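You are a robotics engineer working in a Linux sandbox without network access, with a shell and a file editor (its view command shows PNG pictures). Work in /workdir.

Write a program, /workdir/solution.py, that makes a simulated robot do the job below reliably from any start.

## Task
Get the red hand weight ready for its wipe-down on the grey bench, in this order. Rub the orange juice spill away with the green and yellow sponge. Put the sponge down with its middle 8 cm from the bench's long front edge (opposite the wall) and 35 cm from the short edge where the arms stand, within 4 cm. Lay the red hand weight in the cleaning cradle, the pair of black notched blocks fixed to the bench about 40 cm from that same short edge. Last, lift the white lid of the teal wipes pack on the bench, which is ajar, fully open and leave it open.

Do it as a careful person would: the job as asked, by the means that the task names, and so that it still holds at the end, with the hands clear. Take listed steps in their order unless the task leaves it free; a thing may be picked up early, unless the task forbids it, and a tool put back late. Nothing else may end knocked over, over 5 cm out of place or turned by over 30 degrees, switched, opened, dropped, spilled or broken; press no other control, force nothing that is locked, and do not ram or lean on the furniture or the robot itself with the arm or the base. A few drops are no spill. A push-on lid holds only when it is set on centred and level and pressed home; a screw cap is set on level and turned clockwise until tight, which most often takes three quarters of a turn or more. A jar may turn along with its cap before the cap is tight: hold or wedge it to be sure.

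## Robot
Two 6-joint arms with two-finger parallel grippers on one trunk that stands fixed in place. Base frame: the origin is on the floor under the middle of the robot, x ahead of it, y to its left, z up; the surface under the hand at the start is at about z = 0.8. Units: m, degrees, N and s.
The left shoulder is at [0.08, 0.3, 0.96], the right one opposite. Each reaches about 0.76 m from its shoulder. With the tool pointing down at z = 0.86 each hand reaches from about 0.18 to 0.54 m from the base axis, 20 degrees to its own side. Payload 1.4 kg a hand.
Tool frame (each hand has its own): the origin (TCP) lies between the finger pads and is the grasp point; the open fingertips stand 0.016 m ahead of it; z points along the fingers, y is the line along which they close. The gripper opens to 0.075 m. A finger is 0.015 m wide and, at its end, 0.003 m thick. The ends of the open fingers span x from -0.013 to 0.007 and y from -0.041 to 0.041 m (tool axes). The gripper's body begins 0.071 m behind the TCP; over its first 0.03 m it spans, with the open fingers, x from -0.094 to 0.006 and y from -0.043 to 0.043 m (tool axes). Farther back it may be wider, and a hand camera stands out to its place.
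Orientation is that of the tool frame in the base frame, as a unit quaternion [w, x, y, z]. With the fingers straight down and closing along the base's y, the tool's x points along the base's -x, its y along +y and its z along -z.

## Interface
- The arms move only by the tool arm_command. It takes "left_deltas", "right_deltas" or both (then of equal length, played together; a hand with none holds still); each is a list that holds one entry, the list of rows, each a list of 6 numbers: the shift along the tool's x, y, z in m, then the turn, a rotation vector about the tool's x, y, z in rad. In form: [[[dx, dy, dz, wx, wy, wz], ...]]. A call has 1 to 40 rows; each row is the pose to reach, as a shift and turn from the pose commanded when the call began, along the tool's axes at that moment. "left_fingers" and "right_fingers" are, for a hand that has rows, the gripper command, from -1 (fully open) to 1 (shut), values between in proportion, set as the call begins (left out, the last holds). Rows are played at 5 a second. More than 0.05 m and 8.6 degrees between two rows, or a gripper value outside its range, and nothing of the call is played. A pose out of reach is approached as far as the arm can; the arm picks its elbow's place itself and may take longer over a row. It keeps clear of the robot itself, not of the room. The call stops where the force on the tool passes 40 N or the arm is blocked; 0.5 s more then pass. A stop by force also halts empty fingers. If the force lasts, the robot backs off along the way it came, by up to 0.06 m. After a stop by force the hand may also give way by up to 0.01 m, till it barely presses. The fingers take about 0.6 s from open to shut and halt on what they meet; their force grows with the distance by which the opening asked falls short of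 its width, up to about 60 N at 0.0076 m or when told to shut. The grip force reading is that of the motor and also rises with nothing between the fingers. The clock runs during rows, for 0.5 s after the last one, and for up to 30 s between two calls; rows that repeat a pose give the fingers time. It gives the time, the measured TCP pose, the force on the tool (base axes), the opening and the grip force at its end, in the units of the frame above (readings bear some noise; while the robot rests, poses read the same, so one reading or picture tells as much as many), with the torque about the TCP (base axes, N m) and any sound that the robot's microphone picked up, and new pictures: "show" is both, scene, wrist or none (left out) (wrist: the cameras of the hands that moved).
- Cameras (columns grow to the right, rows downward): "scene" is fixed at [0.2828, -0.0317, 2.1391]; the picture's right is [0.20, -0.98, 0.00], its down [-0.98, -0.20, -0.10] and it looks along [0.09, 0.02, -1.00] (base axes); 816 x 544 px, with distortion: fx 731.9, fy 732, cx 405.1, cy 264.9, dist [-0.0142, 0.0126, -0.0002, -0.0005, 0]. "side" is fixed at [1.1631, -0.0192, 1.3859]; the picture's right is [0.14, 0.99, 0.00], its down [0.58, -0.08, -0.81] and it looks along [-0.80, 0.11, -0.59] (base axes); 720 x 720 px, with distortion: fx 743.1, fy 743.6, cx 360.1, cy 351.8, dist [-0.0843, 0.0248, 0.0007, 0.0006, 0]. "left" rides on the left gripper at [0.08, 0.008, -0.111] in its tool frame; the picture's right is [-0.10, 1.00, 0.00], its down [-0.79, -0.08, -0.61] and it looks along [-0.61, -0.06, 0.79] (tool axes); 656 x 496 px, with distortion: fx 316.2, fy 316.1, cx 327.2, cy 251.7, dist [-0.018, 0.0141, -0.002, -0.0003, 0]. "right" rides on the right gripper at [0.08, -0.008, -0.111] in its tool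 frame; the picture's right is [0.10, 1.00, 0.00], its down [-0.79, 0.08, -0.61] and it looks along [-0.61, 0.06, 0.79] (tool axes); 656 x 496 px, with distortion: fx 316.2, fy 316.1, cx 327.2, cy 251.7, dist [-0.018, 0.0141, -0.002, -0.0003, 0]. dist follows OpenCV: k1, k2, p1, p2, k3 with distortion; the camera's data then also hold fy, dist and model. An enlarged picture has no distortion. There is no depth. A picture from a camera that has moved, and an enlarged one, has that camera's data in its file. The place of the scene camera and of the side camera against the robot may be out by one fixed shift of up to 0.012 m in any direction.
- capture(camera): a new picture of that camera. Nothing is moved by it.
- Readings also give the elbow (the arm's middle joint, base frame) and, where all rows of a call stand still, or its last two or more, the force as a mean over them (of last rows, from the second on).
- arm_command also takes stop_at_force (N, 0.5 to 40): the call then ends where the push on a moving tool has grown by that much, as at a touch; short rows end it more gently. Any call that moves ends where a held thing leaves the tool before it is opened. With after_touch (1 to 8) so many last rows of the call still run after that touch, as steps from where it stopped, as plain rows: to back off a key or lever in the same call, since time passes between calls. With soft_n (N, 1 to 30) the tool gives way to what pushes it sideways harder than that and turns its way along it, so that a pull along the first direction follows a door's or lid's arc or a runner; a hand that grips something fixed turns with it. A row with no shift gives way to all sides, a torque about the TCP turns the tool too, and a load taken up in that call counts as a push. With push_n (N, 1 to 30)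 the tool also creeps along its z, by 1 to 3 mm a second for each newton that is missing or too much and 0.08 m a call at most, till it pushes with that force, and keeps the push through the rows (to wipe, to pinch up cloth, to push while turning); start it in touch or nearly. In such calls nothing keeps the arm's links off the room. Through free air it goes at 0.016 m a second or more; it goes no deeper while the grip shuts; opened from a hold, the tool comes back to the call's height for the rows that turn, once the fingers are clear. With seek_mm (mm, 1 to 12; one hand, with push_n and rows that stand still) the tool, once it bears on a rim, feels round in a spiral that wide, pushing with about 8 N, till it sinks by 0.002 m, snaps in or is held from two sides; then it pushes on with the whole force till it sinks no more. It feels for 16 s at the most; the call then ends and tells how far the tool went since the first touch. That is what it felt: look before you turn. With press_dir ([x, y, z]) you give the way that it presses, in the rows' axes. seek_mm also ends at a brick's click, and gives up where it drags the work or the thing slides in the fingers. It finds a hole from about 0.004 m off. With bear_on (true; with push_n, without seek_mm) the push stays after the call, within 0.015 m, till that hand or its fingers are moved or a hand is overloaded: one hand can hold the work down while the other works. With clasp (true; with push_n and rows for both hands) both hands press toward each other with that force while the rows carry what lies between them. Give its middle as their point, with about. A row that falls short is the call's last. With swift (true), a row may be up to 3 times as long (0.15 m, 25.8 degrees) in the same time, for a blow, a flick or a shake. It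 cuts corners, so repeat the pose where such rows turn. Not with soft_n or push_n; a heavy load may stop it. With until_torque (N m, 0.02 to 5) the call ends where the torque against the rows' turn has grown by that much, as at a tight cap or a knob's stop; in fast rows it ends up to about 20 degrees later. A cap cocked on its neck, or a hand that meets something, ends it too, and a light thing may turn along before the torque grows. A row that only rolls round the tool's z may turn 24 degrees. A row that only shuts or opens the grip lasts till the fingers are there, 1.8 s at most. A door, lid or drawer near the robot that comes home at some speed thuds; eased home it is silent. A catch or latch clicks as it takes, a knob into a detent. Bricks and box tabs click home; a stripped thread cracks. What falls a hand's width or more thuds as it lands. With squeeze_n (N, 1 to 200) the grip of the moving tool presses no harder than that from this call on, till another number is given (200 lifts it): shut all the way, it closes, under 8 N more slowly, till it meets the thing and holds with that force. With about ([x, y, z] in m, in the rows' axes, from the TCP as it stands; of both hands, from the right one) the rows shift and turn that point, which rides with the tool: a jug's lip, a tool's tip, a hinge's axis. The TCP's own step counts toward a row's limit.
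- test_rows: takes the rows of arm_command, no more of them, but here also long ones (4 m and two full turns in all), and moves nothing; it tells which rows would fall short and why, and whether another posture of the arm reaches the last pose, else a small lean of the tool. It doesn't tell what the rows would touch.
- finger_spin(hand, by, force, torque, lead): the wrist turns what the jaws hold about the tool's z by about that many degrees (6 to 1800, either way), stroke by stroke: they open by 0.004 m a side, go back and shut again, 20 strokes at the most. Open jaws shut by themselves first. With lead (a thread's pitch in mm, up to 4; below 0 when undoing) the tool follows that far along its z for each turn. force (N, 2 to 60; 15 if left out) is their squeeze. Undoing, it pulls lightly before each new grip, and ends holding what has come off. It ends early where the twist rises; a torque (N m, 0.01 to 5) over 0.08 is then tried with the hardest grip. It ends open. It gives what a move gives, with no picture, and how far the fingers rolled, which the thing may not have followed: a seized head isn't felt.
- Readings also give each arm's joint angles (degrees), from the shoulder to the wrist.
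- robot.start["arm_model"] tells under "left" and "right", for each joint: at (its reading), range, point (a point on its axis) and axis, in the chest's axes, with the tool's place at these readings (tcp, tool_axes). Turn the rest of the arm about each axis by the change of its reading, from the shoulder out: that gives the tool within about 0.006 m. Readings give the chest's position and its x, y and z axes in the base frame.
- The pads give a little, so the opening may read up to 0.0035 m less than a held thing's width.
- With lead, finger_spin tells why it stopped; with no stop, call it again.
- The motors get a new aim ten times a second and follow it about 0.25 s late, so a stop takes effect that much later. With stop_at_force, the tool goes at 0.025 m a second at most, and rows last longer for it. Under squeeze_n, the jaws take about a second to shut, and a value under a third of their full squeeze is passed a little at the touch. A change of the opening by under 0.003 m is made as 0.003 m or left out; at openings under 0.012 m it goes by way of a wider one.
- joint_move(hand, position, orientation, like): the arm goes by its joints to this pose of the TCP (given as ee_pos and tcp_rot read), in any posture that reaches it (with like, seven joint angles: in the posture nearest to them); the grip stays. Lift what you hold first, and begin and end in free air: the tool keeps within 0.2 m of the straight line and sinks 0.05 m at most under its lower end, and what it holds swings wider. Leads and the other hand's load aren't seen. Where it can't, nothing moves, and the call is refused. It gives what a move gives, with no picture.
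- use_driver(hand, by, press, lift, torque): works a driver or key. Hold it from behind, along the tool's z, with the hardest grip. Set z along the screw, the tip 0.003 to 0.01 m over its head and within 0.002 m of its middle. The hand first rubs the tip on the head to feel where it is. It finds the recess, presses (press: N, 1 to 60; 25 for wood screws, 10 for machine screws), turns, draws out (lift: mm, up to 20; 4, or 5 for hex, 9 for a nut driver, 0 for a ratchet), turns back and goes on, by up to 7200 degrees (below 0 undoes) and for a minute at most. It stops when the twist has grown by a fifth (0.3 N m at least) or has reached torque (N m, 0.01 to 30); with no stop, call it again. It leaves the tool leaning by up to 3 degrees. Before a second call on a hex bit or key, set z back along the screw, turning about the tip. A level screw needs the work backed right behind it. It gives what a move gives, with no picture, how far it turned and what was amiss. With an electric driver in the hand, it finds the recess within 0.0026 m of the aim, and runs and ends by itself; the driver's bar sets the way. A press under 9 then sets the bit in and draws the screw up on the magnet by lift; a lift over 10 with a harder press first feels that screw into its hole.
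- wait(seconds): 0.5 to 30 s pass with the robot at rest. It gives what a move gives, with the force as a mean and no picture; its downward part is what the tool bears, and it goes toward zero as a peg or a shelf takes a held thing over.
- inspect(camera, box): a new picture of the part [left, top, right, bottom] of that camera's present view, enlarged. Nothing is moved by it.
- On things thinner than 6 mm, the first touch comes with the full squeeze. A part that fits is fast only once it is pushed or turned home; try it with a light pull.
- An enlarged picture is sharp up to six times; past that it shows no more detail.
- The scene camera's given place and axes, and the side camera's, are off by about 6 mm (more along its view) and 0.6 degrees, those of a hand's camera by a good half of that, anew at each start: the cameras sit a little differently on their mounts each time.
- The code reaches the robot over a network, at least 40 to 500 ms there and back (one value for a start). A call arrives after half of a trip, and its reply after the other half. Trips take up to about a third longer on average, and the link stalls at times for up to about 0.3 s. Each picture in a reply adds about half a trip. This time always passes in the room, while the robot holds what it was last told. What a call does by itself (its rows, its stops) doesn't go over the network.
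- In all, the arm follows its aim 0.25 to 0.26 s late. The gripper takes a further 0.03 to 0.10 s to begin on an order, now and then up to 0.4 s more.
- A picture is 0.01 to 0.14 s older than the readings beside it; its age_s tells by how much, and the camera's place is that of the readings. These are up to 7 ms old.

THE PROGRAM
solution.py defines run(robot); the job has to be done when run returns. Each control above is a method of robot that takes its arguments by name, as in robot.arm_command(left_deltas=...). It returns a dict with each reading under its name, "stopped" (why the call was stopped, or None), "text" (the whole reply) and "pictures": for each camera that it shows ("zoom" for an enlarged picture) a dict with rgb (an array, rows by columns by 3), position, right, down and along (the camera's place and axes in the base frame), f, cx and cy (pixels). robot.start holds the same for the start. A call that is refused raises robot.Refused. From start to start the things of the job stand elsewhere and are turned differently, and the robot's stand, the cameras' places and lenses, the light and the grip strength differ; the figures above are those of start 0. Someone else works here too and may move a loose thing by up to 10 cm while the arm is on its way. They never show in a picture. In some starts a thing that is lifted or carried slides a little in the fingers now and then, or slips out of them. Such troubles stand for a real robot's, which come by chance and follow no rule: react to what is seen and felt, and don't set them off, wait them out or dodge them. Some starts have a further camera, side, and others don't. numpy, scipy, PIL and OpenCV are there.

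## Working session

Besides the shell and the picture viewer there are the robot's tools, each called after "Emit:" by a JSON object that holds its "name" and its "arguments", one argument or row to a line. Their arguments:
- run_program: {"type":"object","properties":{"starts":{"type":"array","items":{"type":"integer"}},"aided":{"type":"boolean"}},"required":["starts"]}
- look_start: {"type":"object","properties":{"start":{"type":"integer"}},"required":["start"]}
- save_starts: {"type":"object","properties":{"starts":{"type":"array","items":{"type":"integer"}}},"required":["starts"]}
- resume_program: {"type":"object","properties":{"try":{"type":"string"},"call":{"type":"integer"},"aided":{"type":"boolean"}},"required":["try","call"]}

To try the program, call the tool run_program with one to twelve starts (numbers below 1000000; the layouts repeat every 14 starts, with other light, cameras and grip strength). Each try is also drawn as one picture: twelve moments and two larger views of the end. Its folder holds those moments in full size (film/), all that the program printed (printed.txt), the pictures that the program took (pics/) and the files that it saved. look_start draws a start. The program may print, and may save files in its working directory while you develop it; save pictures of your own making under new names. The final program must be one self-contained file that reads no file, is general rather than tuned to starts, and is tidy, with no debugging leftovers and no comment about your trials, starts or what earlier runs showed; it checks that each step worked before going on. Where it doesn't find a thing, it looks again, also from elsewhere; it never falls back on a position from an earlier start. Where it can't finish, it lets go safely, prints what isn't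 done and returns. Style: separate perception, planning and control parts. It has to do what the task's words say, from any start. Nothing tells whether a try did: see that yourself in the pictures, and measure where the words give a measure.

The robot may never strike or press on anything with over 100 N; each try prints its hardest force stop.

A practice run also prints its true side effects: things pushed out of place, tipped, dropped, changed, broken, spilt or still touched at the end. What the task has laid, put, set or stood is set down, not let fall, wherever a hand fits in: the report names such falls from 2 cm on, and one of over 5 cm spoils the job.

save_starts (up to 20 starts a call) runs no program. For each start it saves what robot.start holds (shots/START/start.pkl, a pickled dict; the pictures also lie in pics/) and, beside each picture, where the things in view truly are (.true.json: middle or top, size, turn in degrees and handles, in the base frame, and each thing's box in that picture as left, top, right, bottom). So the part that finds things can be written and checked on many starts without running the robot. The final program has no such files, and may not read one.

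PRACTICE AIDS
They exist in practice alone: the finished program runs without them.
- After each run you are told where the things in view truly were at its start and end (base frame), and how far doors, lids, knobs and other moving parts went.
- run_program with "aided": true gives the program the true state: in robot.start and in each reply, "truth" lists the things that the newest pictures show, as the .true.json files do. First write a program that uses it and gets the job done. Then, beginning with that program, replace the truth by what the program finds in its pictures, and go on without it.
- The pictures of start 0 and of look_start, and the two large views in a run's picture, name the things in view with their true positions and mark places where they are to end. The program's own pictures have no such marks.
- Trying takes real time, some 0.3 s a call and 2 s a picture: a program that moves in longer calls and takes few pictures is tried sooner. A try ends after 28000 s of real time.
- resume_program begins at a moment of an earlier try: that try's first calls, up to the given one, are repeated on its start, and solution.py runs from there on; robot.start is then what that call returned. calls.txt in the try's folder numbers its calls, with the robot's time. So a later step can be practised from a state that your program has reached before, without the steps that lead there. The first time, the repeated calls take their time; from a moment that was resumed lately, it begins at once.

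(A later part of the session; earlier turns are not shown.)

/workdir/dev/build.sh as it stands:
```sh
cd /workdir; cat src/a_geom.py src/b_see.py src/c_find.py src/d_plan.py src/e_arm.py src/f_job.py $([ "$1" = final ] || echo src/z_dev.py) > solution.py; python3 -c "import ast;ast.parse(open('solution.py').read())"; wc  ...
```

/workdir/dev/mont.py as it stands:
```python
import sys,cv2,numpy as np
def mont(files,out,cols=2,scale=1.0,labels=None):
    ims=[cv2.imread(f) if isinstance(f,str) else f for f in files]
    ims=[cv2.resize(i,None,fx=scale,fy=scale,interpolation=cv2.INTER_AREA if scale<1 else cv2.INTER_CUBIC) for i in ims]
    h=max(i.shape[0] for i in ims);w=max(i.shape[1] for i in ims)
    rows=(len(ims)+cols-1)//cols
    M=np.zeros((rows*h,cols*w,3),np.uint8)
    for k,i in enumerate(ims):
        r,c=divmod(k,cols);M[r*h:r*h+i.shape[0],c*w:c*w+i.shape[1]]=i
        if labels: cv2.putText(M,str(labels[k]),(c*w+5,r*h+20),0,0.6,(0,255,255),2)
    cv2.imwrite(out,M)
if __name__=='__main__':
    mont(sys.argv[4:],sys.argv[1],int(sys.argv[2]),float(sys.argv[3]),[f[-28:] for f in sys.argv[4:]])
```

```bash
cd /workdir; sh dev/build.sh final; for s in 27 28 30 33; do echo "=== $s"; cut -c1-230 runs/022_start$s/trace.txt | grep -v "misplacement\|look_for_spill\|slide\| sight " | sed -n 1,60p; done
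```

```text
1464 solution.py
=== 27
   [3] survey sponge T([0.611, 0.175, 0.816] yaw 111) weight T([0.377, 0.158, 0.826] yaw 109) pack T([0.421, -0.133, 0.8] yaw 90) cradle T([0.67, -0.148, 0.8] yaw 89) goal [0.621 0.177]
[3|6s] use_sponge
   [10] approach Plan(0.86 t0.0 l0.0) q [-4. 58. 60. 40. 41. 60.] tilt 50
   [18] grasp p [0.605 0.195 0.824] F [-1.9, 1.1, 2.1] w 0.0392 g 5.5 off [ 2.1 -1.3  0.8] [-0.6 -0.2  0. ]
[18|30s] wipe left 4
SABOTAGE drop sponge 14 22 [0.64 0.11 0.83]
Setback: dropped
   [25] survey sponge T([0.648, 0.105, 0.816] yaw -49) weight T([0.377, 0.158, 0.826] yaw 109) pack T([0.42, -0.133, 0.8] yaw 90) cradle T([0.67, -0.148, 0.8] yaw 89) goal [0.621 0.177]
[25|45s] use_sponge
   [33] approach Plan(0.86 t0.0 l0.0) q [-13.  58.  62.  20.  25.  30.] tilt 50
   [40] grasp p [0.637 0.119 0.825] F [-2.9, 0.8, 1.0] w 0.0389 g 5.1 off [ 3.6 -2.6  2.4] [-0.2 -0.6 -0.3]
[40|68s] wipe left 4
   [41] check_landed p [0.636 0.121 0.822] F [1.6, -0.3, 4.7] w 0.0392 g 5.8 off [ 0.4  0.1 -0.9] [-0.  0.  0.] q [-13.  59.  61.  21.  26.  31.]
   [47] check_landed p [0.602 0.181 0.824] F [-4.7, 1.1, 4.5] w 0.0389 g 5.3 off [ 2.4 -1.   1.2] [ 0.1 -0.1 -0.2] q [-14.  43.  93.  -4.  -1.   5.]
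   [52] survey sponge T([0.629, 0.181, 0.816] yaw 167) weight T([0.377, 0.158, 0.826] yaw 109) pack T([0.421, -0.133, 0.8] yaw 90) cradle T([0.67, -0.148, 0.8] yaw 89) goal [0.621 0.177]
[53|107s] cradle_weight
[53|107s] bring_weight right .
   [60] approach Plan(0.87 t30 l-12) q [ 52.  49.  73.  30. -20. -54.] tilt 32
   [63] grasp p [0.377 0.159 0.827] F [0.1, -0.1, 1.8] w 0.0289 g 53.2 off [-0.1  2.  -0.4] [ 0.3  0.  -0.2]
SABOTAGE drop weight 27 40 [ 0.7  -0.11  0.99]
Setback: dropped
   [70] survey sponge T([0.629, 0.181, 0.816] yaw 167) weight T([0.657, -0.085, 0.826] yaw 77) pack T([0.421, -0.133, 0.8] yaw 90) cradle T([0.67, -0.148, 0.8] yaw 89) goal [0.621 0.177]
[71|142s] cradle_weight
Setback: the weight can't be reached
   [72] survey sponge T([0.629, 0.181, 0.816] yaw 167) weight T([0.657, -0.085, 0.826] yaw 77) pack T([0.421, -0.133, 0.8] yaw 89) cradle T([0.67, -0.148, 0.8] yaw 89) goal [0.621 0.177]
[73|142s] cradle_weight
[73|142s] bring_weight right .
Setback: the weight can't be reached
   [74] survey sponge T([0.629, 0.181, 0.816] yaw 167) weight T([0.656, -0.085, 0.826] yaw 77) pack T([0.421, -0.133, 0.8] yaw 90) cradle T([0.67, -0.148, 0.8] yaw 89) goal [0.621 0.177]
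[75|142s] cradle_weight
[75|142s] bring_weight right .
Setback: the weight can't be reached
   [76] survey sponge T([0.629, 0.181, 0.816] yaw 167) weight T([0.657, -0.085, 0.826] yaw 77) pack T([0.421, -0.133, 0.8] yaw 90) cradle T([0.67, -0.148, 0.8] yaw 89) goal [0.621 0.177]
[77|142s] cradle_weight
[77|142s] bring_weight right .
Setback: the weight can't be reached
   [78] survey sponge T([0.629, 0.181, 0.816] yaw 167) weight T([0.656, -0.085, 0.826] yaw 77) pack T([0.421, -0.133, 0.8] yaw 90) cradle T([0.67, -0.148, 0.8] yaw 89) goal [0.621 0.177]
[79|142s] cradle_weight
[79|142s] bring_weight right .
Setback: the weight can't be reached
   [80] survey sponge T([0.629, 0.181, 0.816] yaw 167) weight T([0.656, -0.085, 0.826] yaw 77) pack T([0.421, -0.133, 0.8] yaw 90) cradle T([0.67, -0.148, 0.8] yaw 89) goal [0.621 0.177]
[81|142s] cradle_weight
[81|142s] bring_weight right .
Setback: the weight can't be reached
   [82] survey sponge T([0.629, 0.181, 0.816] yaw 167) weight T([0.656, -0.085, 0.826] yaw 77) pack T([0.421, -0.133, 0.8] yaw 90) cradle T([0.67, -0.148, 0.8] yaw 89) goal [0.621 0.177]
[83|142s] cradle_weight
[83|142s] bring_weight right .
Setback: the weight can't be reached
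   [84] survey sponge T([0.629, 0.181, 0.816] yaw 167) weight T([0.656, -0.085, 0.826] yaw 77) pack T([0.421, -0.133, 0.8] yaw 89) cradle T([0.67, -0.148, 0.8] yaw 89) goal [0.621 0.177]
[85|142s] cradle_weight
[85|142s] bring_weight right .
Setback: the weight can't be reached
   [86] survey sponge T([0.629, 0.181, 0.816] yaw 167) weight T([0.656, -0.085, 0.826] yaw 77) pack T([0.421, -0.133, 0.8] yaw 90) cradle T([0.67, -0.148, 0.8] yaw 89) goal [0.621 0.177]
Not done: lay the weight in the cradle; open the lid
calls 87 real 414
=== 28
   [3] survey sponge T([0.556, 0.288, 0.816] yaw 73) weight T([0.434, 0.168, 0.826] yaw 171) pack T([0.425, -0.042, 0.8] yaw 91) cradle T([0.678, -0.053, 0.8] yaw 91) goal [0.619 0.272]
[3|7s] use_sponge
   [10] approach Plan(0.65 t0.0 l0.0) q [-10.  47.  72.  50. -28. -80.] tilt 30
   [20] grasp p [0.552 0.275 0.827] F [-1.4, 0.8, 2.0] w 0.0389 g 6.3 off [ 0.9 -0.1  2.2] [-0.  -0.4 -0.1]
[20|30s] wipe left 4
SABOTAGE drop sponge 21 33 [0.61 0.22 0.88]
Setback: dropped
   [27] survey sponge T([0.613, 0.223, 0.816] yaw 169) weight T([0.434, 0.168, 0.826] yaw 171) pack T([0.425, -0.042, 0.8] yaw 91) cradle T([0.678, -0.053, 0.8] yaw 91) goal [0.619 0.272]
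[27|45s] use_sponge
Setback: the weight has been moved
   [35] survey sponge T([0.613, 0.223, 0.816] yaw 169) weight T([0.447, 0.225, 0.826] yaw 172) pack T([0.425, -0.042, 0.8] yaw 91) cradle T([0.678, -0.053, 0.8] yaw 91) goal [0.619 0.272]
[35|60s] use_sponge
   [43] approach Plan(0.73 t0.0 l0.0) q [-9. 50. 69. 32.  1.  5.] tilt 30
   [67] grasp p [0.602 0.226 0.825] F [-3.8, 0.5, 2.3] w 0.0389 g 6.7 off [1.4 0.6 2.2] [-0.2 -0.4  0.3]
[67|100s] wipe left 4
   [68] check_landed p [0.585 0.239 0.821] F [-1.5, 0.6, 5.4] w 0.0389 g 6.9 off [-2.3  0.9 -2.2] [-0.2  0.   0.5] q [-8. 45. 78. 26. -3. -1.]
   [74] check_landed p [0.602 0.273 0.823] F [-11.1, 0.7, 2.9] w 0.0389 g 6.6 off [-3.4  0.4  0.2] [-0.   0.3 -0.1] q [-4. 48. 72. 29. -1.  2.]
   [79] survey sponge T([0.617, 0.276, 0.816] yaw 176) weight T([0.447, 0.225, 0.826] yaw 172) pack T([0.425, -0.042, 0.8] yaw 91) cradle T([0.678, -0.053, 0.8] yaw 91) goal [0.619 0.272]
[80|136s] cradle_weight
[80|136s] bring_weight left .
   [87] approach Plan(0.92 t26 l0) q [-13.  24. 114.  15.  -3.  -2.] tilt 26
   [90] grasp p [0.447 0.225 0.828] F [-2.2, -0.2, 0.1] w 0.0291 g 60.2 off [ 1.2 -0.9  0.4] [-0.1 -0.1 -0.1]
   [91] check_landed p [0.359 0.155 0.826] F [-5.8, 3.9, -3.2] w 0.0291 g 60.4 off [-0.4 -2.1 -1.5] [-0.5  0.1  0.7] q [-33.  24. 112.  42. -28. -88.]
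   [96] survey sponge T([0.617, 0.276, 0.816] yaw 176) weight T([0.364, 0.154, 0.826] yaw 58) pack T([0.425, -0.042, 0.8] yaw 91) cradle T([0.678, -0.053, 0.8] yaw 91) goal [0.619 0.272]
[97|169s] cradle_weight
[97|169s] bring_weight right .
   [104] approach Plan(0.75 t35 l12) q [ 50.  50.  73.  23. -14.   1.] tilt 37
   [107] grasp p [0.366 0.157 0.83 ] F [-2.1, -2.4, 1.1] w 0.0287 g 60.4 off [1.6 4.5 2.6] [ 0.7 -0.2 -0.1]
SABOTAGE drop weight 13 40 [0.5  0.15 1.01]
Setback: dropped
   [114] survey sponge T([0.617, 0.276, 0.816] yaw 176) weight T([0.386, 0.173, 0.826] yaw 54) pack T([0.426, -0.074, 0.8] yaw 91) cradle T([0.678, -0.053, 0.8] yaw 91) goal [0.619 0.272]
[115|201s] cradle_weight
   [124] approach Plan(0.75 t35 l12) q [ 51.  56.  63.  28. -11.   4.] tilt 37
   [127] grasp p [0.387 0.174 0.829] F [-5.1, -7.1, 0.2] w 0.0289 g 60.3 off [2.  2.7 1.2] [ 0.6 -0.3 -0.3]
SABOTAGE askew [-0.007  0.026  0.005  0.     0.    -0.222]
   [128] check_landed p [ 0.673 -0.026  0.844] F [1.7, 0.9, -0.1] w 0.0287 g 60.2 off [3.4 1.8 7.3] [ 1.  -0.2 -0.5] q [ 25.  66.  50.  13.  -8. -62.]
Setback: askew
   [134] survey sponge T([0.617, 0.276, 0.816] yaw 176) weight T([0.67, -0.032, 0.826] yaw 81) pack T([0.426, -0.073, 0.8] yaw 91) cradle T([0.678, -0.053, 0.8] yaw 91) goal [0.619 0.272]
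[135|246s] cradle_weight
[135|246s] bring_weight right .
   register failed
Setback: the weight is not where it was seen
   [141] survey sponge T([0.617, 0.276, 0.816] yaw 176) weight T([0.67, -0.032, 0.826] yaw 81) pack T([0.426, -0.074, 0.8] yaw 91) cradle T([0.678, -0.053, 0.8] yaw 91) goal [0.619 0.272]
[142|260s] cradle_weight
[142|260s] bring_weight right .
   register failed
Setback: the weight is not where it was seen
   [148] survey sponge T([0.617, 0.276, 0.816] yaw 176) weight T([0.67, -0.032, 0.826] yaw 81) pack T([0.426, -0.074, 0.8] yaw 91) cradle T([0.678, -0.053, 0.8] yaw 91) goal [0.619 0.272]
[149|274s] cradle_weight
[149|274s] bring_weight right .
   register failed
Setback: the weight is not where it was seen
   [155] survey sponge T([0.617, 0.276, 0.816] yaw 176) weight T([0.67, -0.032, 0.826] yaw 81) pack T([0.426, -0.073, 0.8] yaw 91) cradle T([0.678, -0.053, 0.8] yaw 91) goal [0.619 0.272]
[156|288s] cradle_weight
[156|288s] bring_weight right .
   register failed
Setback: the weight is not where it was seen
   [162] survey sponge T([0.617, 0.276, 0.816] yaw 176) weight T([0.67, -0.032, 0.826] yaw 81) pack T([0.426, -0.074, 0.8] yaw 91) cradle T([0.678, -0.053, 0.8] yaw 91) goal [0.619 0.272]
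[163|302s] cradle_weight
[163|302s] bring_weight right .
=== 30
   [3] survey sponge T([0.641, 0.242, 0.816] yaw 118) weight T([0.447, 0.119, 0.826] yaw 92) pack T([0.479, -0.094, 0.8] yaw 90) cradle T([0.73, -0.11, 0.8] yaw 90) goal [0.68  0.215]
[3|7s] use_sponge
[3|7s] bring_weight left .
   [10] approach Plan(0.96 t26 l0) q [-23.  34.  95.  37.  22.  64.] tilt 26
   [14] grasp p [0.446 0.121 0.825] F [0.2, 0.4, 1.9] w 0.029 g 56.1 off [-1.1  0.7 -2.3] [0.3 0.2 0.2]
   [15] check_landed p [0.402 0.107 0.825] F [-1.8, 0.8, -3.0] w 0.029 g 56.2 off [ 2.3 -0.6 -2.6] [-0.1 -0.3 -0. ] q [-27.  32.  99.  44.  24.  86.]
   [20] survey sponge T([0.641, 0.242, 0.816] yaw 118) weight T([0.404, 0.105, 0.826] yaw 68) pack T([0.479, -0.094, 0.8] yaw 90) cradle T([0.73, -0.11, 0.8] yaw 90) goal [0.68  0.215]
[20|48s] use_sponge
   [27] approach Plan(0.62 t0.0 l0.0) q [ 1. 60. 52. 46. 32. 59.] tilt 40
   [38] grasp p [0.634 0.259 0.827] F [8.3, 0.6, 0.1] w 0.0389 g 6.6 off [1.6 0.7 4.5] [-0.1 -0.3  0.2]
[38|76s] wipe left 4
SABOTAGE drop sponge 7 27 [0.64 0.24 0.9 ]
Setback: dropped
   [45] survey sponge T([0.649, 0.234, 0.816] yaw 131) weight T([0.404, 0.105, 0.826] yaw 68) pack T([0.479, -0.094, 0.8] yaw 90) cradle T([0.73, -0.11, 0.8] yaw 90) goal [0.68  0.215]
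[45|89s] use_sponge
   [52] approach Plan(0.68 t0.0 l0.0) q [ 2. 48. 79. 14. 33. 41.] tilt 50
   [60] grasp p [0.639 0.251 0.825] F [-1.4, 1.7, 1.7] w 0.0371 g 6.2 off [4.4 0.3 1.9] [-0.1 -0.5  0.1]
[60|113s] wipe left 4
   [61] check_landed p [0.689 0.166 0.822] F [2.3, -0.2, 5.4] w 0.0371 g 7.2 off [ 1.4  0.6 -0.9] [0.1 0.2 0.2] q [-8. 60. 58. 17. 23. 27.]
   [67] check_landed p [0.662 0.218 0.828] F [-0.5, 0.3, 2.3] w 0.0371 g 6.4 off [ 4.3 -0.5  4.6] [-0.2 -0.9  0.2] q [-9. 47. 86. -6. -4.  2.]
   [72] survey sponge T([0.699, 0.224, 0.816] yaw 169) weight T([0.404, 0.105, 0.826] yaw 68) pack T([0.479, -0.094, 0.8] yaw 90) cradle T([0.73, -0.11, 0.8] yaw 90) goal [0.68  0.215]
[73|156s] cradle_weight
[73|156s] bring_weight right .
   [80] approach Plan(0.67 t35 l12) q [ 43.  49.  76.  27. -26. -13.] tilt 37
   [85] grasp p [0.404 0.104 0.827] F [0.0, 0.8, 0.5] w 0.0287 g 55.5 off [ 0.2  0.4 -0.5] [ 0.3 -0.5 -0.1]
SABOTAGE drop weight 11 40 [0.5  0.11 1.01]
Setback: dropped
   [92] survey sponge T([0.699, 0.224, 0.816] yaw 169) weight T([0.421, 0.11, 0.826] yaw 93) pack T([0.487, -0.12, 0.8] yaw 91) cradle T([0.73, -0.11, 0.8] yaw 90) goal [0.68  0.215]
[93|193s] cradle_weight
   [102] approach Plan(0.67 t35 l6) q [ 42.  58.  55.  47. -33. -42.] tilt 35
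   [108] grasp p [0.421 0.108 0.825] F [-1.7, -0.5, 0.5] w 0.0287 g 56.0 off [-0.5 -1.5 -3. ] [-0.4  0.   0. ]
SABOTAGE askew [-0.005 -0.037  0.005  0.     0.     0.131]
   [109] check_landed p [ 0.72  -0.152  0.83 ] F [-0.9, 0.7, 0.1] w 0.0287 g 55.8 off [-3.2 -3.3 -6.3] [-1.5  0.6 -0.2] q [  8.  65.  57.  11. -35. -88.]
Setback: askew
   [115] survey sponge T([0.699, 0.224, 0.816] yaw 169) weight T([0.723, -0.152, 0.826] yaw 96) pack T([0.487, -0.12, 0.8] yaw 91) cradle T([0.73, -0.11, 0.8] yaw 90) goal [0.68  0.215]
[116|243s] cradle_weight
[116|243s] bring_weight right .
Setback: the weight can't be reached
   [117] survey sponge T([0.699, 0.224, 0.816] yaw 169) weight T([0.723, -0.152, 0.826] yaw 96) pack T([0.487, -0.12, 0.8] yaw 91) cradle T([0.73, -0.11, 0.8] yaw 90) goal [0.68  0.215]
[118|243s] cradle_weight
[118|243s] bring_weight right .
Setback: the weight can't be reached
   [119] survey sponge T([0.699, 0.224, 0.816] yaw 169) weight T([0.723, -0.152, 0.826] yaw 96) pack T([0.487, -0.12, 0.8] yaw 91) cradle T([0.73, -0.11, 0.8] yaw 90) goal [0.68  0.215]
[120|243s] cradle_weight
[120|243s] bring_weight right .
Setback: the weight can't be reached
   [121] survey sponge T([0.699, 0.224, 0.816] yaw 169) weight T([0.723, -0.152, 0.826] yaw 96) pack T([0.487, -0.12, 0.8] yaw 91) cradle T([0.73, -0.11, 0.8] yaw 90) goal [0.68  0.215]
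[122|243s] cradle_weight
[122|243s] bring_weight right .
Setback: the weight can't be reached
   [123] survey sponge T([0.699, 0.224, 0.816] yaw 170) weight T([0.723, -0.152, 0.826] yaw 96) pack T([0.487, -0.12, 0.8] yaw 91) cradle T([0.73, -0.11, 0.8] yaw 90) goal [0.68  0.215]
[124|243s] cradle_weight
[124|243s] bring_weight right .
Setback: the weight can't be reached
   [125] survey sponge T([0.699, 0.224, 0.816] yaw 169) weight T([0.723, -0.152, 0.826] yaw 96) pack T([0.487, -0.12, 0.8] yaw 91) cradle T([0.73, -0.11, 0.8] yaw 90) goal [0.68  0.215]
[126|243s] cradle_weight
[126|243s] bring_weight right .
Setback: the weight can't be reached
   [127] survey sponge T([0.699, 0.224, 0.816] yaw 169) weight T([0.723, -0.152, 0.826] yaw 96) pack T([0.487, -0.12, 0.8] yaw 91) cradle T([0.73, -0.11, 0.8] yaw 90) goal [0.68  0.215]
[128|243s] cradle_weight
=== 33
   [3] survey sponge T([0.604, 0.297, 0.816] yaw 112) weight T([0.416, 0.214, 0.826] yaw 162) pack T([0.48, -0.046, 0.8] yaw 89) cradle T([0.73, -0.061, 0.8] yaw 90) goal [0.682 0.261]
[3|7s] use_sponge
[3|7s] bring_weight left .
Setback: the weight has been moved
   [8] survey sponge T([0.604, 0.297, 0.816] yaw 111) weight T([0.436, 0.163, 0.826] yaw 163) pack T([0.48, -0.046, 0.8] yaw 89) cradle T([0.73, -0.061, 0.8] yaw 90) goal [0.682 0.261]
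[8|20s] use_sponge
   [15] approach Plan(0.48 t0.0 l0.0) q [12. 56. 62. 48. 45. 76.] tilt 50
   STOP 26 stopped in row 2 (left hand): the held thing left the tool; the commanded pose is now the measured one
   [27] grasp p [0.598 0.317 0.828] F [-0.7, 0.2, 0.5] w 0.0373 g 6.2 off [ 1.9 -0.4  2.7] [-0.5 -0.4  0.2]
[27|57s] wipe left 4
SABOTAGE drop sponge 10 23 [0.67 0.23 0.86]
Setback: dropped
   [34] survey sponge T([0.681, 0.233, 0.816] yaw -48) weight T([0.436, 0.163, 0.826] yaw 163) pack T([0.48, -0.047, 0.8] yaw 89) cradle T([0.73, -0.061, 0.8] yaw 90) goal [0.682 0.261]
[34|72s] use_sponge
   [42] approach Plan(0.55 t0.0 l0.0) q [ 2. 61. 54. 30. 33. 39.] tilt 50
   [48] grasp p [0.672 0.25  0.828] F [0.8, 0.4, 2.2] w 0.0385 g 5.3 off [ 5.5 -0.   5.2] [-0.  -1.2  0.2]
[48|100s] wipe left 4
   [49] check_landed p [0.685 0.216 0.821] F [0.7, 0.0, 4.9] w 0.0387 g 6.3 off [ 1.7 -1.  -2.5] [ 0.1 -0.2  0.4] q [-3. 63. 54. 23. 25. 27.]
   [55] check_landed p [0.663 0.261 0.825] F [0.0, 0.6, 3.8] w 0.0385 g 5.8 off [ 2.8 -1.1  1.6] [ 0.1 -0.4  0.2] q [-4. 50. 79.  3. -2.  2.]
   [60] survey sponge T([0.688, 0.266, 0.816] yaw 176) weight T([0.436, 0.163, 0.826] yaw 163) pack T([0.48, -0.046, 0.8] yaw 89) cradle T([0.73, -0.061, 0.8] yaw 90) goal [0.682 0.261]
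[61|142s] cradle_weight
[61|142s] bring_weight right .
   [70] approach Plan(0.64 t35 l18) q [55. 58. 56. 36. 28. 70.] tilt 39
   [73] grasp p [0.436 0.162 0.827] F [-0.8, -0.8, 0.7] w 0.029 g 58.3 off [ 1.4 -0.4 -0.1] [-0.1  0.1  0.4]
SABOTAGE drop weight 19 40 [0.65 0.06 1.07]
   STOP 74 stopped in row 19 (right hand): the arm was blocked; the commanded pose is now the measured one
Setback: row 1 steps farther than a row can; nothing moved
   [80] survey sponge T([0.688, 0.266, 0.816] yaw 176) weight T([0.609, 0.04, 0.826] yaw 44) pack T([0.464, -0.055, 0.8] yaw 95) cradle T([0.73, -0.061, 0.8] yaw 90) goal [0.682 0.261]
[81|192s] cradle_weight
Setback: the weight can't be reached
   [83] survey sponge T([0.688, 0.266, 0.816] yaw 176) weight T([0.609, 0.04, 0.826] yaw 44) pack T([0.464, -0.055, 0.8] yaw 95) cradle T([0.73, -0.061, 0.8] yaw 90) goal [0.682 0.261]
[84|196s] cradle_weight
[84|196s] bring_weight right .
Setback: the weight can't be reached
   [85] survey sponge T([0.688, 0.266, 0.816] yaw 176) weight T([0.609, 0.04, 0.826] yaw 44) pack T([0.464, -0.055, 0.8] yaw 95) cradle T([0.73, -0.061, 0.8] yaw 90) goal [0.682 0.261]
[86|196s] cradle_weight
[86|196s] bring_weight right .
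Setback: the weight can't be reached
   [87] survey sponge T([0.688, 0.266, 0.816] yaw 176) weight T([0.609, 0.04, 0.826] yaw 44) pack T([0.464, -0.055, 0.8] yaw 95) cradle T([0.73, -0.061, 0.8] yaw 90) goal [0.682 0.261]
[88|196s] cradle_weight
[88|196s] bring_weight right .
Setback: the weight can't be reached
   [89] survey sponge T([0.688, 0.266, 0.816] yaw 176) weight T([0.609, 0.04, 0.826] yaw 44) pack T([0.464, -0.055, 0.8] yaw 95) cradle T([0.73, -0.061, 0.8] yaw 90) goal [0.682 0.261]
[90|196s] cradle_weight
[90|196s] bring_weight right .
Setback: the weight can't be reached
   [91] survey sponge T([0.688, 0.266, 0.816] yaw 176) weight T([0.609, 0.04, 0.826] yaw 44) pack T([0.464, -0.055, 0.8] yaw 95) cradle T([0.73, -0.061, 0.8] yaw 90) goal [0.682 0.261]
[92|196s] cradle_weight
[92|196s] bring_weight right .
Setback: the weight can't be reached
   [93] survey sponge T([0.688, 0.266, 0.816] yaw 176) weight T([0.609, 0.04, 0.826] yaw 44) pack T([0.464, -0.055, 0.8] yaw 96) cradle T([0.73, -0.061, 0.8] yaw 90) goal [0.682 0.261]
[94|196s] cradle_weight
[94|196s] bring_weight right .
Setback: the weight can't be reached
   [95] survey sponge T([0.688, 0.266, 0.816] yaw 176) weight T([0.609, 0.04, 0.826] yaw 44) pack T([0.464, -0.055, 0.8] yaw 96) cradle T([0.73, -0.061, 0.8] yaw 90) goal [0.682 0.261]
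[96|196s] cradle_weight
[96|196s] bring_weight right .
Setback: the weight can't be reached
   [97] survey sponge T([0.688, 0.266, 0.816] yaw 176) weight T([0.609, 0.04, 0.826] yaw 44) pack T([0.464, -0.055, 0.8] yaw 95) cradle T([0.73, -0.061, 0.8] yaw 90) goal [0.682 0.261]
Not done: lay the weight in the cradle; open the lid
```

Emit:
{"name": "run_program", "arguments": {
  "starts": [40,41,42,43,44,45]
}}

```text
start 40: the program ran to its end; ended at 185 s after 89 calls; force stops 0; side effects: none; picture: runs/023_start40/film.png
truly, at the start (base frame, m): sponge middle [0.416, 0.246, 0.816]; cleaning bench top top [1.03, -0.09, 0.8], turned 90.0 degrees; hand weight middle [0.406, 0.086, 0.826], turned -78.0 degrees; right cleaning cradle top [0.73, -0.11, 0.804], turned 90.0 degrees; bench wipes pack lid middle [0.487, -0.095, 0.873], turned to 30.0 degrees (shut 0.0, open 150.0); paper cup middle [0.41, -0.38, 0.856], turned 90.0 degrees; dial middle [0.53, -0.38, 0.848], turned to 0.0 degrees (shut 0.0, open 355.0); kitchen timer middle [0.53, -0.38, 0.817], turned -180.0 degrees; wet wipe middle [0.48, -0.095, 0.834], its own corners [[0.498, -0.015, 0.833], [0.462, -0.015, 0.834], [0.462, -0.175, 0.834], [0.498, -0.175, 0.833]], 39% lying open; wipes pack middle [0.48, -0.095, 0.823], turned 180.0 degrees; right bench drawer middle [0.627, 0.12, 0.66], slid to 0.0 (shut 0.0, open 0.36)
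truly, at the end (base frame, m): sponge middle [0.69, 0.215, 0.816]; cleaning bench top top [1.03, -0.09, 0.8], turned 90.0 degrees; hand weight middle [0.731, -0.113, 0.833], turned -2.0 degrees; right cleaning cradle top [0.73, -0.11, 0.804], turned 90.0 degrees; bench wipes pack lid middle [0.555, -0.094, 0.865], turned to 150.0 degrees (shut 0.0, open 150.0); paper cup middle [0.41, -0.38, 0.856], turned 90.0 degrees; dial middle [0.53, -0.38, 0.848], turned to 0.0 degrees (shut 0.0, open 355.0); kitchen timer middle [0.53, -0.38, 0.817], turned -180.0 degrees; wet wipe middle [0.483, -0.095, 0.834], its own corners [[0.5, -0.015, 0.833], [0.464, -0.015, 0.834], [0.465, -0.175, 0.834], [0.501, -0.175, 0.833]], 41% lying open; wipes pack middle [0.483, -0.095, 0.823], turned -180.0 degrees
truly, parts that move: bench wipes pack lid turns from 0 (shut) to 150 (open) degrees: 30 at the start, 30 to 150 on the way, 150 at the end; dial turns from 0 (shut) to 355 (open) degrees: 0 at the start, 0 to 0 on the way, 0 at the end; right bench drawer slides from 0 (shut) to 360 (open) mm: 0 at the start, 0 to 0 on the way, 0 at the end; kitchen scale tare button slides from 0 (shut) to 2 (open) mm: -0 at the start, -0 to -0 on the way, -0 at the end
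Setback: the weight has been moved
All done.

start 41: the program ran to its end; ended at 133 s after 71 calls; force stops 0; side effects: none; picture: runs/023_start41/film.png
truly, at the start (base frame, m): sponge middle [0.616, 0.161, 0.816]; hand weight middle [0.385, 0.142, 0.826], turned -161.0 degrees; right cleaning cradle top [0.68, -0.16, 0.804], turned 90.0 degrees; bench wipes pack lid middle [0.437, -0.145, 0.873], turned to 30.0 degrees (shut 0.0, open 150.0); paper cup middle [0.36, -0.43, 0.856], turned 90.0 degrees; dial middle [0.48, -0.43, 0.848], turned to 0.0 degrees (shut 0.0, open 355.0); wet wipe middle [0.43, -0.145, 0.834], its own corners [[0.448, -0.065, 0.833], [0.412, -0.065, 0.834], [0.412, -0.225, 0.834], [0.448, -0.225, 0.833]], 39% lying open; kitchen timer middle [0.48, -0.43, 0.817], turned -180.0 degrees; wipes pack middle [0.43, -0.145, 0.823], turned 180.0 degrees; kitchen scale tare button middle [0.745, -0.314, 0.819], slid to -0.0 (shut 0.0, open 0.002); right bench drawer middle [0.577, 0.07, 0.66], slid to 0.0 (shut 0.0, open 0.36); kitchen scale middle [0.8, -0.4, 0.809], turned 180.0 degrees
truly, at the end (base frame, m): sponge middle [0.639, 0.163, 0.816]; hand weight middle [0.68, -0.151, 0.832], turned -180.0 degrees; right cleaning cradle top [0.68, -0.16, 0.804], turned 90.0 degrees; bench wipes pack lid middle [0.504, -0.145, 0.865], turned to 150.0 degrees (shut 0.0, open 150.0); paper cup middle [0.36, -0.43, 0.856], turned 90.0 degrees; wet wipe middle [0.432, -0.145, 0.834], its own corners [[0.45, -0.065, 0.833], [0.414, -0.065, 0.834], [0.414, -0.225, 0.834], [0.449, -0.225, 0.833]], 39% lying open; dial middle [0.48, -0.43, 0.848], turned to 0.0 degrees (shut 0.0, open 355.0); wipes pack middle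 [0.432, -0.145, 0.823], turned 180.0 degrees; kitchen timer middle [0.48, -0.43, 0.817], turned -180.0 degrees
truly, parts that move: bench wipes pack lid turns from 0 (shut) to 150 (open) degrees: 30 at the start, 30 to 150 on the way, 150 at the end; dial turns from 0 (shut) to 355 (open) degrees: 0 at the start, 0 to 0 on the way, 0 at the end; kitchen scale tare button slides from 0 (shut) to 2 (open) mm: -0 at the start, -0 to -0 on the way, -0 at the end; right bench drawer slides from 0 (shut) to 360 (open) mm: 0 at the start, 0 to 0 on the way, 0 at the end; middle bench drawer slides from 0 (shut) to 360 (open) mm: 0 at the start, 0 to 0 on the way, 0 at the end
All done.

start 42: the program ran to its end; ended at 175 s after 81 calls; force stops 0; side effects: none; picture: runs/023_start42/film.png
truly, at the start (base frame, m): sponge middle [0.564, 0.278, 0.816]; hand weight middle [0.441, 0.162, 0.826], turned -100.0 degrees; right cleaning cradle top [0.68, -0.06, 0.804], turned 90.0 degrees; bench wipes pack lid middle [0.437, -0.045, 0.873], turned to 30.0 degrees (shut 0.0, open 150.0); dial middle [0.48, -0.33, 0.848], turned to 0.0 degrees (shut 0.0, open 355.0); kitchen timer middle [0.48, -0.33, 0.817], turned -180.0 degrees; paper cup middle [0.36, -0.33, 0.856], turned 90.0 degrees; wet wipe middle [0.43, -0.045, 0.834], its own corners [[0.448, 0.035, 0.833], [0.412, 0.035, 0.834], [0.412, -0.125, 0.834], [0.448, -0.125, 0.833]], 39% lying open; wipes pack middle [0.43, -0.045, 0.823], turned 180.0 degrees; kitchen scale tare button middle [0.745, -0.214, 0.819], slid to -0.0 (shut 0.0, open 0.002); kitchen scale middle [0.8, -0.3, 0.809], turned 180.0 degrees; right bench drawer middle [0.577, 0.17, 0.66], slid to 0.0 (shut 0.0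, open 0.36)
truly, at the end (base frame, m): sponge middle [0.63, 0.25, 0.816]; cleaning bench top top [0.98, -0.04, 0.8], turned 90.0 degrees; hand weight middle [0.684, -0.061, 0.833], turned 0.0 degrees; right cleaning cradle top [0.68, -0.06, 0.804], turned 90.0 degrees; bench wipes pack lid middle [0.504, -0.045, 0.865], turned to 150.0 degrees (shut 0.0, open 150.0); paper cup middle [0.36, -0.33, 0.856], turned 90.0 degrees; dial middle [0.48, -0.33, 0.848], turned to 0.0 degrees (shut 0.0, open 355.0); kitchen timer middle [0.48, -0.33, 0.817], turned -180.0 degrees; wet wipe middle [0.431, -0.045, 0.834], its own corners [[0.449, 0.035, 0.833], [0.413, 0.035, 0.834], [0.414, -0.125, 0.834], [0.449, -0.125, 0.833]], 39% lying open; wipes pack middle [0.431, -0.045, 0.823], turned -180.0 degrees
truly, parts that move: bench wipes pack lid turns from 0 (shut) to 150 (open) degrees: 30 at the start, 30 to 150 on the way, 150 at the end; dial turns from 0 (shut) to 355 (open) degrees: 0 at the start, 0 to 0 on the way, 0 at the end; kitchen scale tare button slides from 0 (shut) to 2 (open) mm: -0 at the start, -0 to -0 on the way, -0 at the end; right bench drawer slides from 0 (shut) to 360 (open) mm: 0 at the start, 0 to 0 on the way, 0 at the end
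All done.

start 43: the program ran to its end; ended at 126 s after 57 calls; force stops 0; side effects: sponge was laid on the spill, not wiped over it; picture: runs/023_start43/film.png
truly, at the start (base frame, m): sponge middle [0.555, 0.287, 0.816]; hand weight middle [0.352, 0.177, 0.826], turned 151.0 degrees; right cleaning cradle top [0.68, -0.06, 0.804], turned 90.0 degrees; bench wipes pack lid middle [0.437, -0.045, 0.873], turned to 30.0 degrees (shut 0.0, open 150.0); dial middle [0.48, -0.33, 0.848], turned to 0.2 degrees (shut 0.0, open 355.0); kitchen timer middle [0.48, -0.33, 0.817], turned -180.0 degrees; paper cup middle [0.36, -0.33, 0.856], turned 90.0 degrees; wet wipe middle [0.43, -0.045, 0.834], its own corners [[0.448, 0.035, 0.833], [0.412, 0.035, 0.834], [0.412, -0.125, 0.834], [0.448, -0.125, 0.833]], 39% lying open; wipes pack middle [0.43, -0.045, 0.823], turned 180.0 degrees; kitchen scale tare button middle [0.745, -0.214, 0.819], slid to -0.0 (shut 0.0, open 0.002); kitchen scale middle [0.8, -0.3, 0.809], turned 180.0 degrees
truly, at the end (base frame, m): sponge middle [0.555, 0.287, 0.816]; cleaning bench top top [0.98, -0.04, 0.8], turned 90.0 degrees; hand weight middle [0.352, 0.177, 0.826], turned 151.0 degrees; right cleaning cradle top [0.68, -0.06, 0.804], turned 90.0 degrees; bench wipes pack lid middle [0.437, -0.045, 0.873], turned to 30.0 degrees (shut 0.0, open 150.0); paper cup middle [0.36, -0.33, 0.856], turned 90.0 degrees; dial middle [0.48, -0.33, 0.848], turned to 0.2 degrees (shut 0.0, open 355.0); kitchen timer middle [0.48, -0.33, 0.817], turned -180.0 degrees; wet wipe middle [0.43, -0.045, 0.834], its own corners [[0.448, 0.035, 0.833], [0.412, 0.035, 0.834], [0.412, -0.125, 0.834], [0.448, -0.125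, 0.833]], 39% lying open; wipes pack middle [0.43, -0.045, 0.823], turned 180.0 degrees
truly, parts that move: bench wipes pack lid turns from 0 (shut) to 150 (open) degrees: 30 at the start, 30 to 30 on the way, 30 at the end; dial turns from 0 (shut) to 355 (open) degrees: 0.2 at the start, 0.2 to 0.2 on the way, 0.2 at the end; kitchen scale tare button slides from 0 (shut) to 2 (open) mm: -0 at the start, -0 to -0 on the way, -0 at the end; right bench drawer slides from 0 (shut) to 360 (open) mm: 0 at the start, 0 to 0 on the way, 0 at the end
Setback: the sponge is not where it was seen
Setback: the sponge is not where it was seen
Setback: the sponge is not where it was seen
Setback: the sponge is not where it was seen
Setback: the sponge is not where it was seen
Setback: the sponge is not where it was seen
Setback: the sponge is not where it was seen
Setback: the sponge is not where it was seen
Setback: the sponge is not where it was seen
Not done: rub the spill away; put the sponge down at its place; lay the weight in the cradle; open the lid

start 44: the program ran to its end; ended at 176 s after 92 calls; force stops 0; side effects: none; picture: runs/023_start44/film.png
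truly, at the start (base frame, m): sponge middle [0.639, 0.237, 0.816]; cleaning bench top top [1.03, -0.09, 0.8], turned 90.0 degrees; hand weight middle [0.447, 0.115, 0.826], turned 2.0 degrees; right cleaning cradle top [0.73, -0.11, 0.804], turned 90.0 degrees; bench wipes pack lid middle [0.487, -0.095, 0.873], turned to 30.0 degrees (shut 0.0, open 150.0); paper cup middle [0.41, -0.38, 0.856], turned 90.0 degrees; dial middle [0.53, -0.38, 0.848], turned to 0.0 degrees (shut 0.0, open 355.0); kitchen timer middle [0.53, -0.38, 0.817], turned -180.0 degrees; wet wipe middle [0.48, -0.095, 0.834], its own corners [[0.498, -0.015, 0.833], [0.462, -0.015, 0.834], [0.462, -0.175, 0.834], [0.498, -0.175, 0.833]], 39% lying open; wipes pack middle [0.48, -0.095, 0.823], turned 180.0 degrees; right bench drawer middle [0.627, 0.12, 0.66], slid to 0.0 (shut 0.0, open 0.36)
truly, at the end (base frame, m): sponge middle [0.683, 0.215, 0.816]; cleaning bench top top [1.03, -0.09, 0.8], turned 90.0 degrees; hand weight middle [0.73, -0.118, 0.832], turned 0.0 degrees; right cleaning cradle top [0.73, -0.11, 0.804], turned 90.0 degrees; bench wipes pack lid middle [0.556, -0.095, 0.865], turned to 150.0 degrees (shut 0.0, open 150.0); paper cup middle [0.41, -0.38, 0.856], turned 90.0 degrees; dial middle [0.53, -0.38, 0.848], turned to 0.0 degrees (shut 0.0, open 355.0); kitchen timer middle [0.53, -0.38, 0.817], turned -180.0 degrees; wet wipe middle [0.483, -0.095, 0.834], its own corners [[0.502, -0.015, 0.833], [0.466, -0.015, 0.834], [0.465, -0.175, 0.834], [0.501, -0.175, 0.833]], 39% lying open; wipes pack middle [0.483, -0.095, 0.823], turned 180.0 degrees
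truly, parts that move: bench wipes pack lid turns from 0 (shut) to 150 (open) degrees: 30 at the start, 30 to 150 on the way, 150 at the end; dial turns from 0 (shut) to 355 (open) degrees: 0 at the start, 0 to 0 on the way, 0 at the end; right bench drawer slides from 0 (shut) to 360 (open) mm: 0 at the start, 0 to 0 on the way, 0 at the end; middle bench drawer slides from 0 (shut) to 360 (open) mm: 0 at the start, 0 to 0 on the way, 0 at the end; kitchen scale tare button slides from 0 (shut) to 2 (open) mm: -0 at the start, -0 to -0 on the way, -0 at the end
All done.

start 45: the program ran to its end; ended at 223 s after 88 calls; force stops 0; side effects: none; picture: runs/023_start45/film.png
truly, at the start (base frame, m): sponge middle [0.618, 0.23, 0.816]; hand weight middle [0.376, 0.136, 0.826], turned -28.0 degrees; right cleaning cradle top [0.68, -0.11, 0.804], turned 90.0 degrees; bench wipes pack lid middle [0.437, -0.095, 0.873], turned to 30.0 degrees (shut 0.0, open 150.0); dial middle [0.48, -0.38, 0.848], turned to 0.0 degrees (shut 0.0, open 355.0); kitchen timer middle [0.48, -0.38, 0.817], turned -180.0 degrees; paper cup middle [0.36, -0.38, 0.856], turned 90.0 degrees; wet wipe middle [0.43, -0.095, 0.834], its own corners [[0.448, -0.015, 0.833], [0.412, -0.015, 0.834], [0.412, -0.175, 0.834], [0.448, -0.175, 0.833]], 39% lying open; wipes pack middle [0.43, -0.095, 0.823], turned 180.0 degrees; kitchen scale tare button middle [0.745, -0.264, 0.819], slid to -0.0 (shut 0.0, open 0.002); kitchen scale middle [0.8, -0.35, 0.809], turned 180.0 degrees; right bench drawer middle [0.577, 0.12, 0.66], slid to 0.0 (shut 0.0, open 0.36)
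truly, at the end (base frame, m): sponge middle [0.631, 0.212, 0.816]; hand weight middle [0.679, -0.11, 0.833], turned -2.0 degrees; right cleaning cradle top [0.68, -0.11, 0.804], turned 90.0 degrees; bench wipes pack lid middle [0.504, -0.095, 0.865], turned to 150.0 degrees (shut 0.0, open 150.0); paper cup middle [0.36, -0.38, 0.856], turned 90.0 degrees; dial middle [0.48, -0.38, 0.848], turned to 0.0 degrees (shut 0.0, open 355.0); kitchen timer middle [0.48, -0.38, 0.817], turned -180.0 degrees; wet wipe middle [0.432, -0.095, 0.834], its own corners [[0.45, -0.015, 0.833], [0.414, -0.015, 0.834], [0.414, -0.175, 0.834], [0.45, -0.175, 0.833]], 39% lying open; wipes pack middle [0.432, -0.095, 0.823], turned 180.0 degrees
truly, parts that move: bench wipes pack lid turns from 0 (shut) to 150 (open) degrees: 30 at the start, 30 to 150 on the way, 150 at the end; dial turns from 0 (shut) to 355 (open) degrees: 0 at the start, 0 to 0 on the way, 0 at the end; kitchen scale tare button slides from 0 (shut) to 2 (open) mm: -0 at the start, -0 to -0 on the way, -0 at the end; right bench drawer slides from 0 (shut) to 360 (open) mm: 0 at the start, 0 to 0 on the way, 0 at the end; middle bench drawer slides from 0 (shut) to 360 (open) mm: 0 at the start, 0 to 0 on the way, 0 at the end
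Setback: the weight is not where it was seen
Setback: the weight is not where it was seen
Setback: the weight is not where it was seen
All done.
```

```bash
cd /workdir; ls runs/023_start43 runs/023_start43/pics | head -60; head -12 runs/023_start43/calls.txt | cut -c1-200; cat dev/lib.py dev/showreg.py
```

```text
runs/023_start43:
calls.txt
film
film.png
pics
printed.txt
solution.py

runs/023_start43/pics:
000_left.json
000_left.png
000_right.json
000_right.png
000_scene.json
000_scene.png
000_side.json
000_side.png
004_scene.json
004_scene.png
008_scene.json
008_scene.png
009_left.json
009_left.png
012_scene.json
012_scene.png
016_scene.json
016_scene.png
017_left.json
017_left.png
020_scene.json
020_scene.png
024_scene.json
024_scene.png
025_left.json
025_left.png
028_scene.json
028_scene.png
032_scene.json
032_scene.png
033_left.json
033_left.png
036_scene.json
036_scene.png
040_scene.json
040_scene.png
041_left.json
041_left.png
044_scene.json
044_scene.png
048_scene.json
048_scene.png
049_left.json
049_left.png
052_scene.json
052_scene.png
056_scene.json
056_scene.png
057_left.json
057_left.png
060_scene.json
1 3.9 s arm_command
2 6.9 s arm_command
3 7.2 s capture
4 10.9 s arm_command
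5 14.0 s arm_command
6 14.2 s capture
7 15.5 s capture
8 20.2 s arm_command
9 20.4 s capture
10 23.8 s arm_command
11 26.9 s arm_command
12 27.1 s capture
import pickle,json,glob,os,sys,time
sys.path.insert(0,'/workdir/dev')
from mont import mont
def load(*parts):
    g=sys._getframe(1).f_globals
    for p in parts: exec(compile(open(f'/workdir/src/{p}.py').read(),p,'exec'),g)
def shot(k):
    s=pickle.load(open(f'/workdir/shots/{k}/start.pkl','rb')); T={}
    for f in glob.glob(f'/workdir/shots/{k}/pics/*.true.json'):
        for t in json.load(open(f))['things']: T[t['name']]=t
    return s,T
from lib import *
load('a_geom','b_see','c_find','d_plan')
class U(pickle.Unpickler):
    def find_class(self,m,n):
        try: return super().find_class(m,n)
        except Exception: return object
L=U(open(f'../runs/{sys.argv[1]}/log.pkl','rb')).load()
ims=[]
for i,e in enumerate(L):
    if e.get('kind')=='reg' and (len(sys.argv)==2 or str(e['n']) in sys.argv[2:]):
        cap=[x for x in L[:i] if x.get('kind')=='capture'][-1]; v=View(cap['pictures'][cap['args']['camera']]); v.frame=e['frame']
        shape={s.name:s for s in LOOSE}[e['shape']]
        im=np.clip(v.rgb*140,0,255).astype(np.uint8)
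        step=register(v,e['tool'],e['width'],shape,e['T'],e['doubt']); print(e['n'],e['step'],step)
        cv2.drawContours(im,cv2.findContours(v.paint(shape.at(e['T'])),0,1)[0],-1,(255,0,255),1)
        if step is not None: cv2.drawContours(im,cv2.findContours(v.paint(shape.at(e['T']),nudged(e['tool'],step)@inverse(e['tool'])@v.frame),0,1)[0],-1,(0,255,255),1)
        for p in shape_outline(v,shape,mask_near(v,shape,e['T'],50),hand_mask(v,e['tool'],e['width'])): im[int(p[1]),int(p[0])]=(255,255,255)
        ims.append(im)
while len(ims)%3 and len(ims)>3: ims.append(ims[0]*0)
cv2.imwrite('/tmp/r.png',np.vstack([np.hstack(ims[i:i+3]) for i in range(0,len(ims),3)])[...,::-1])
```

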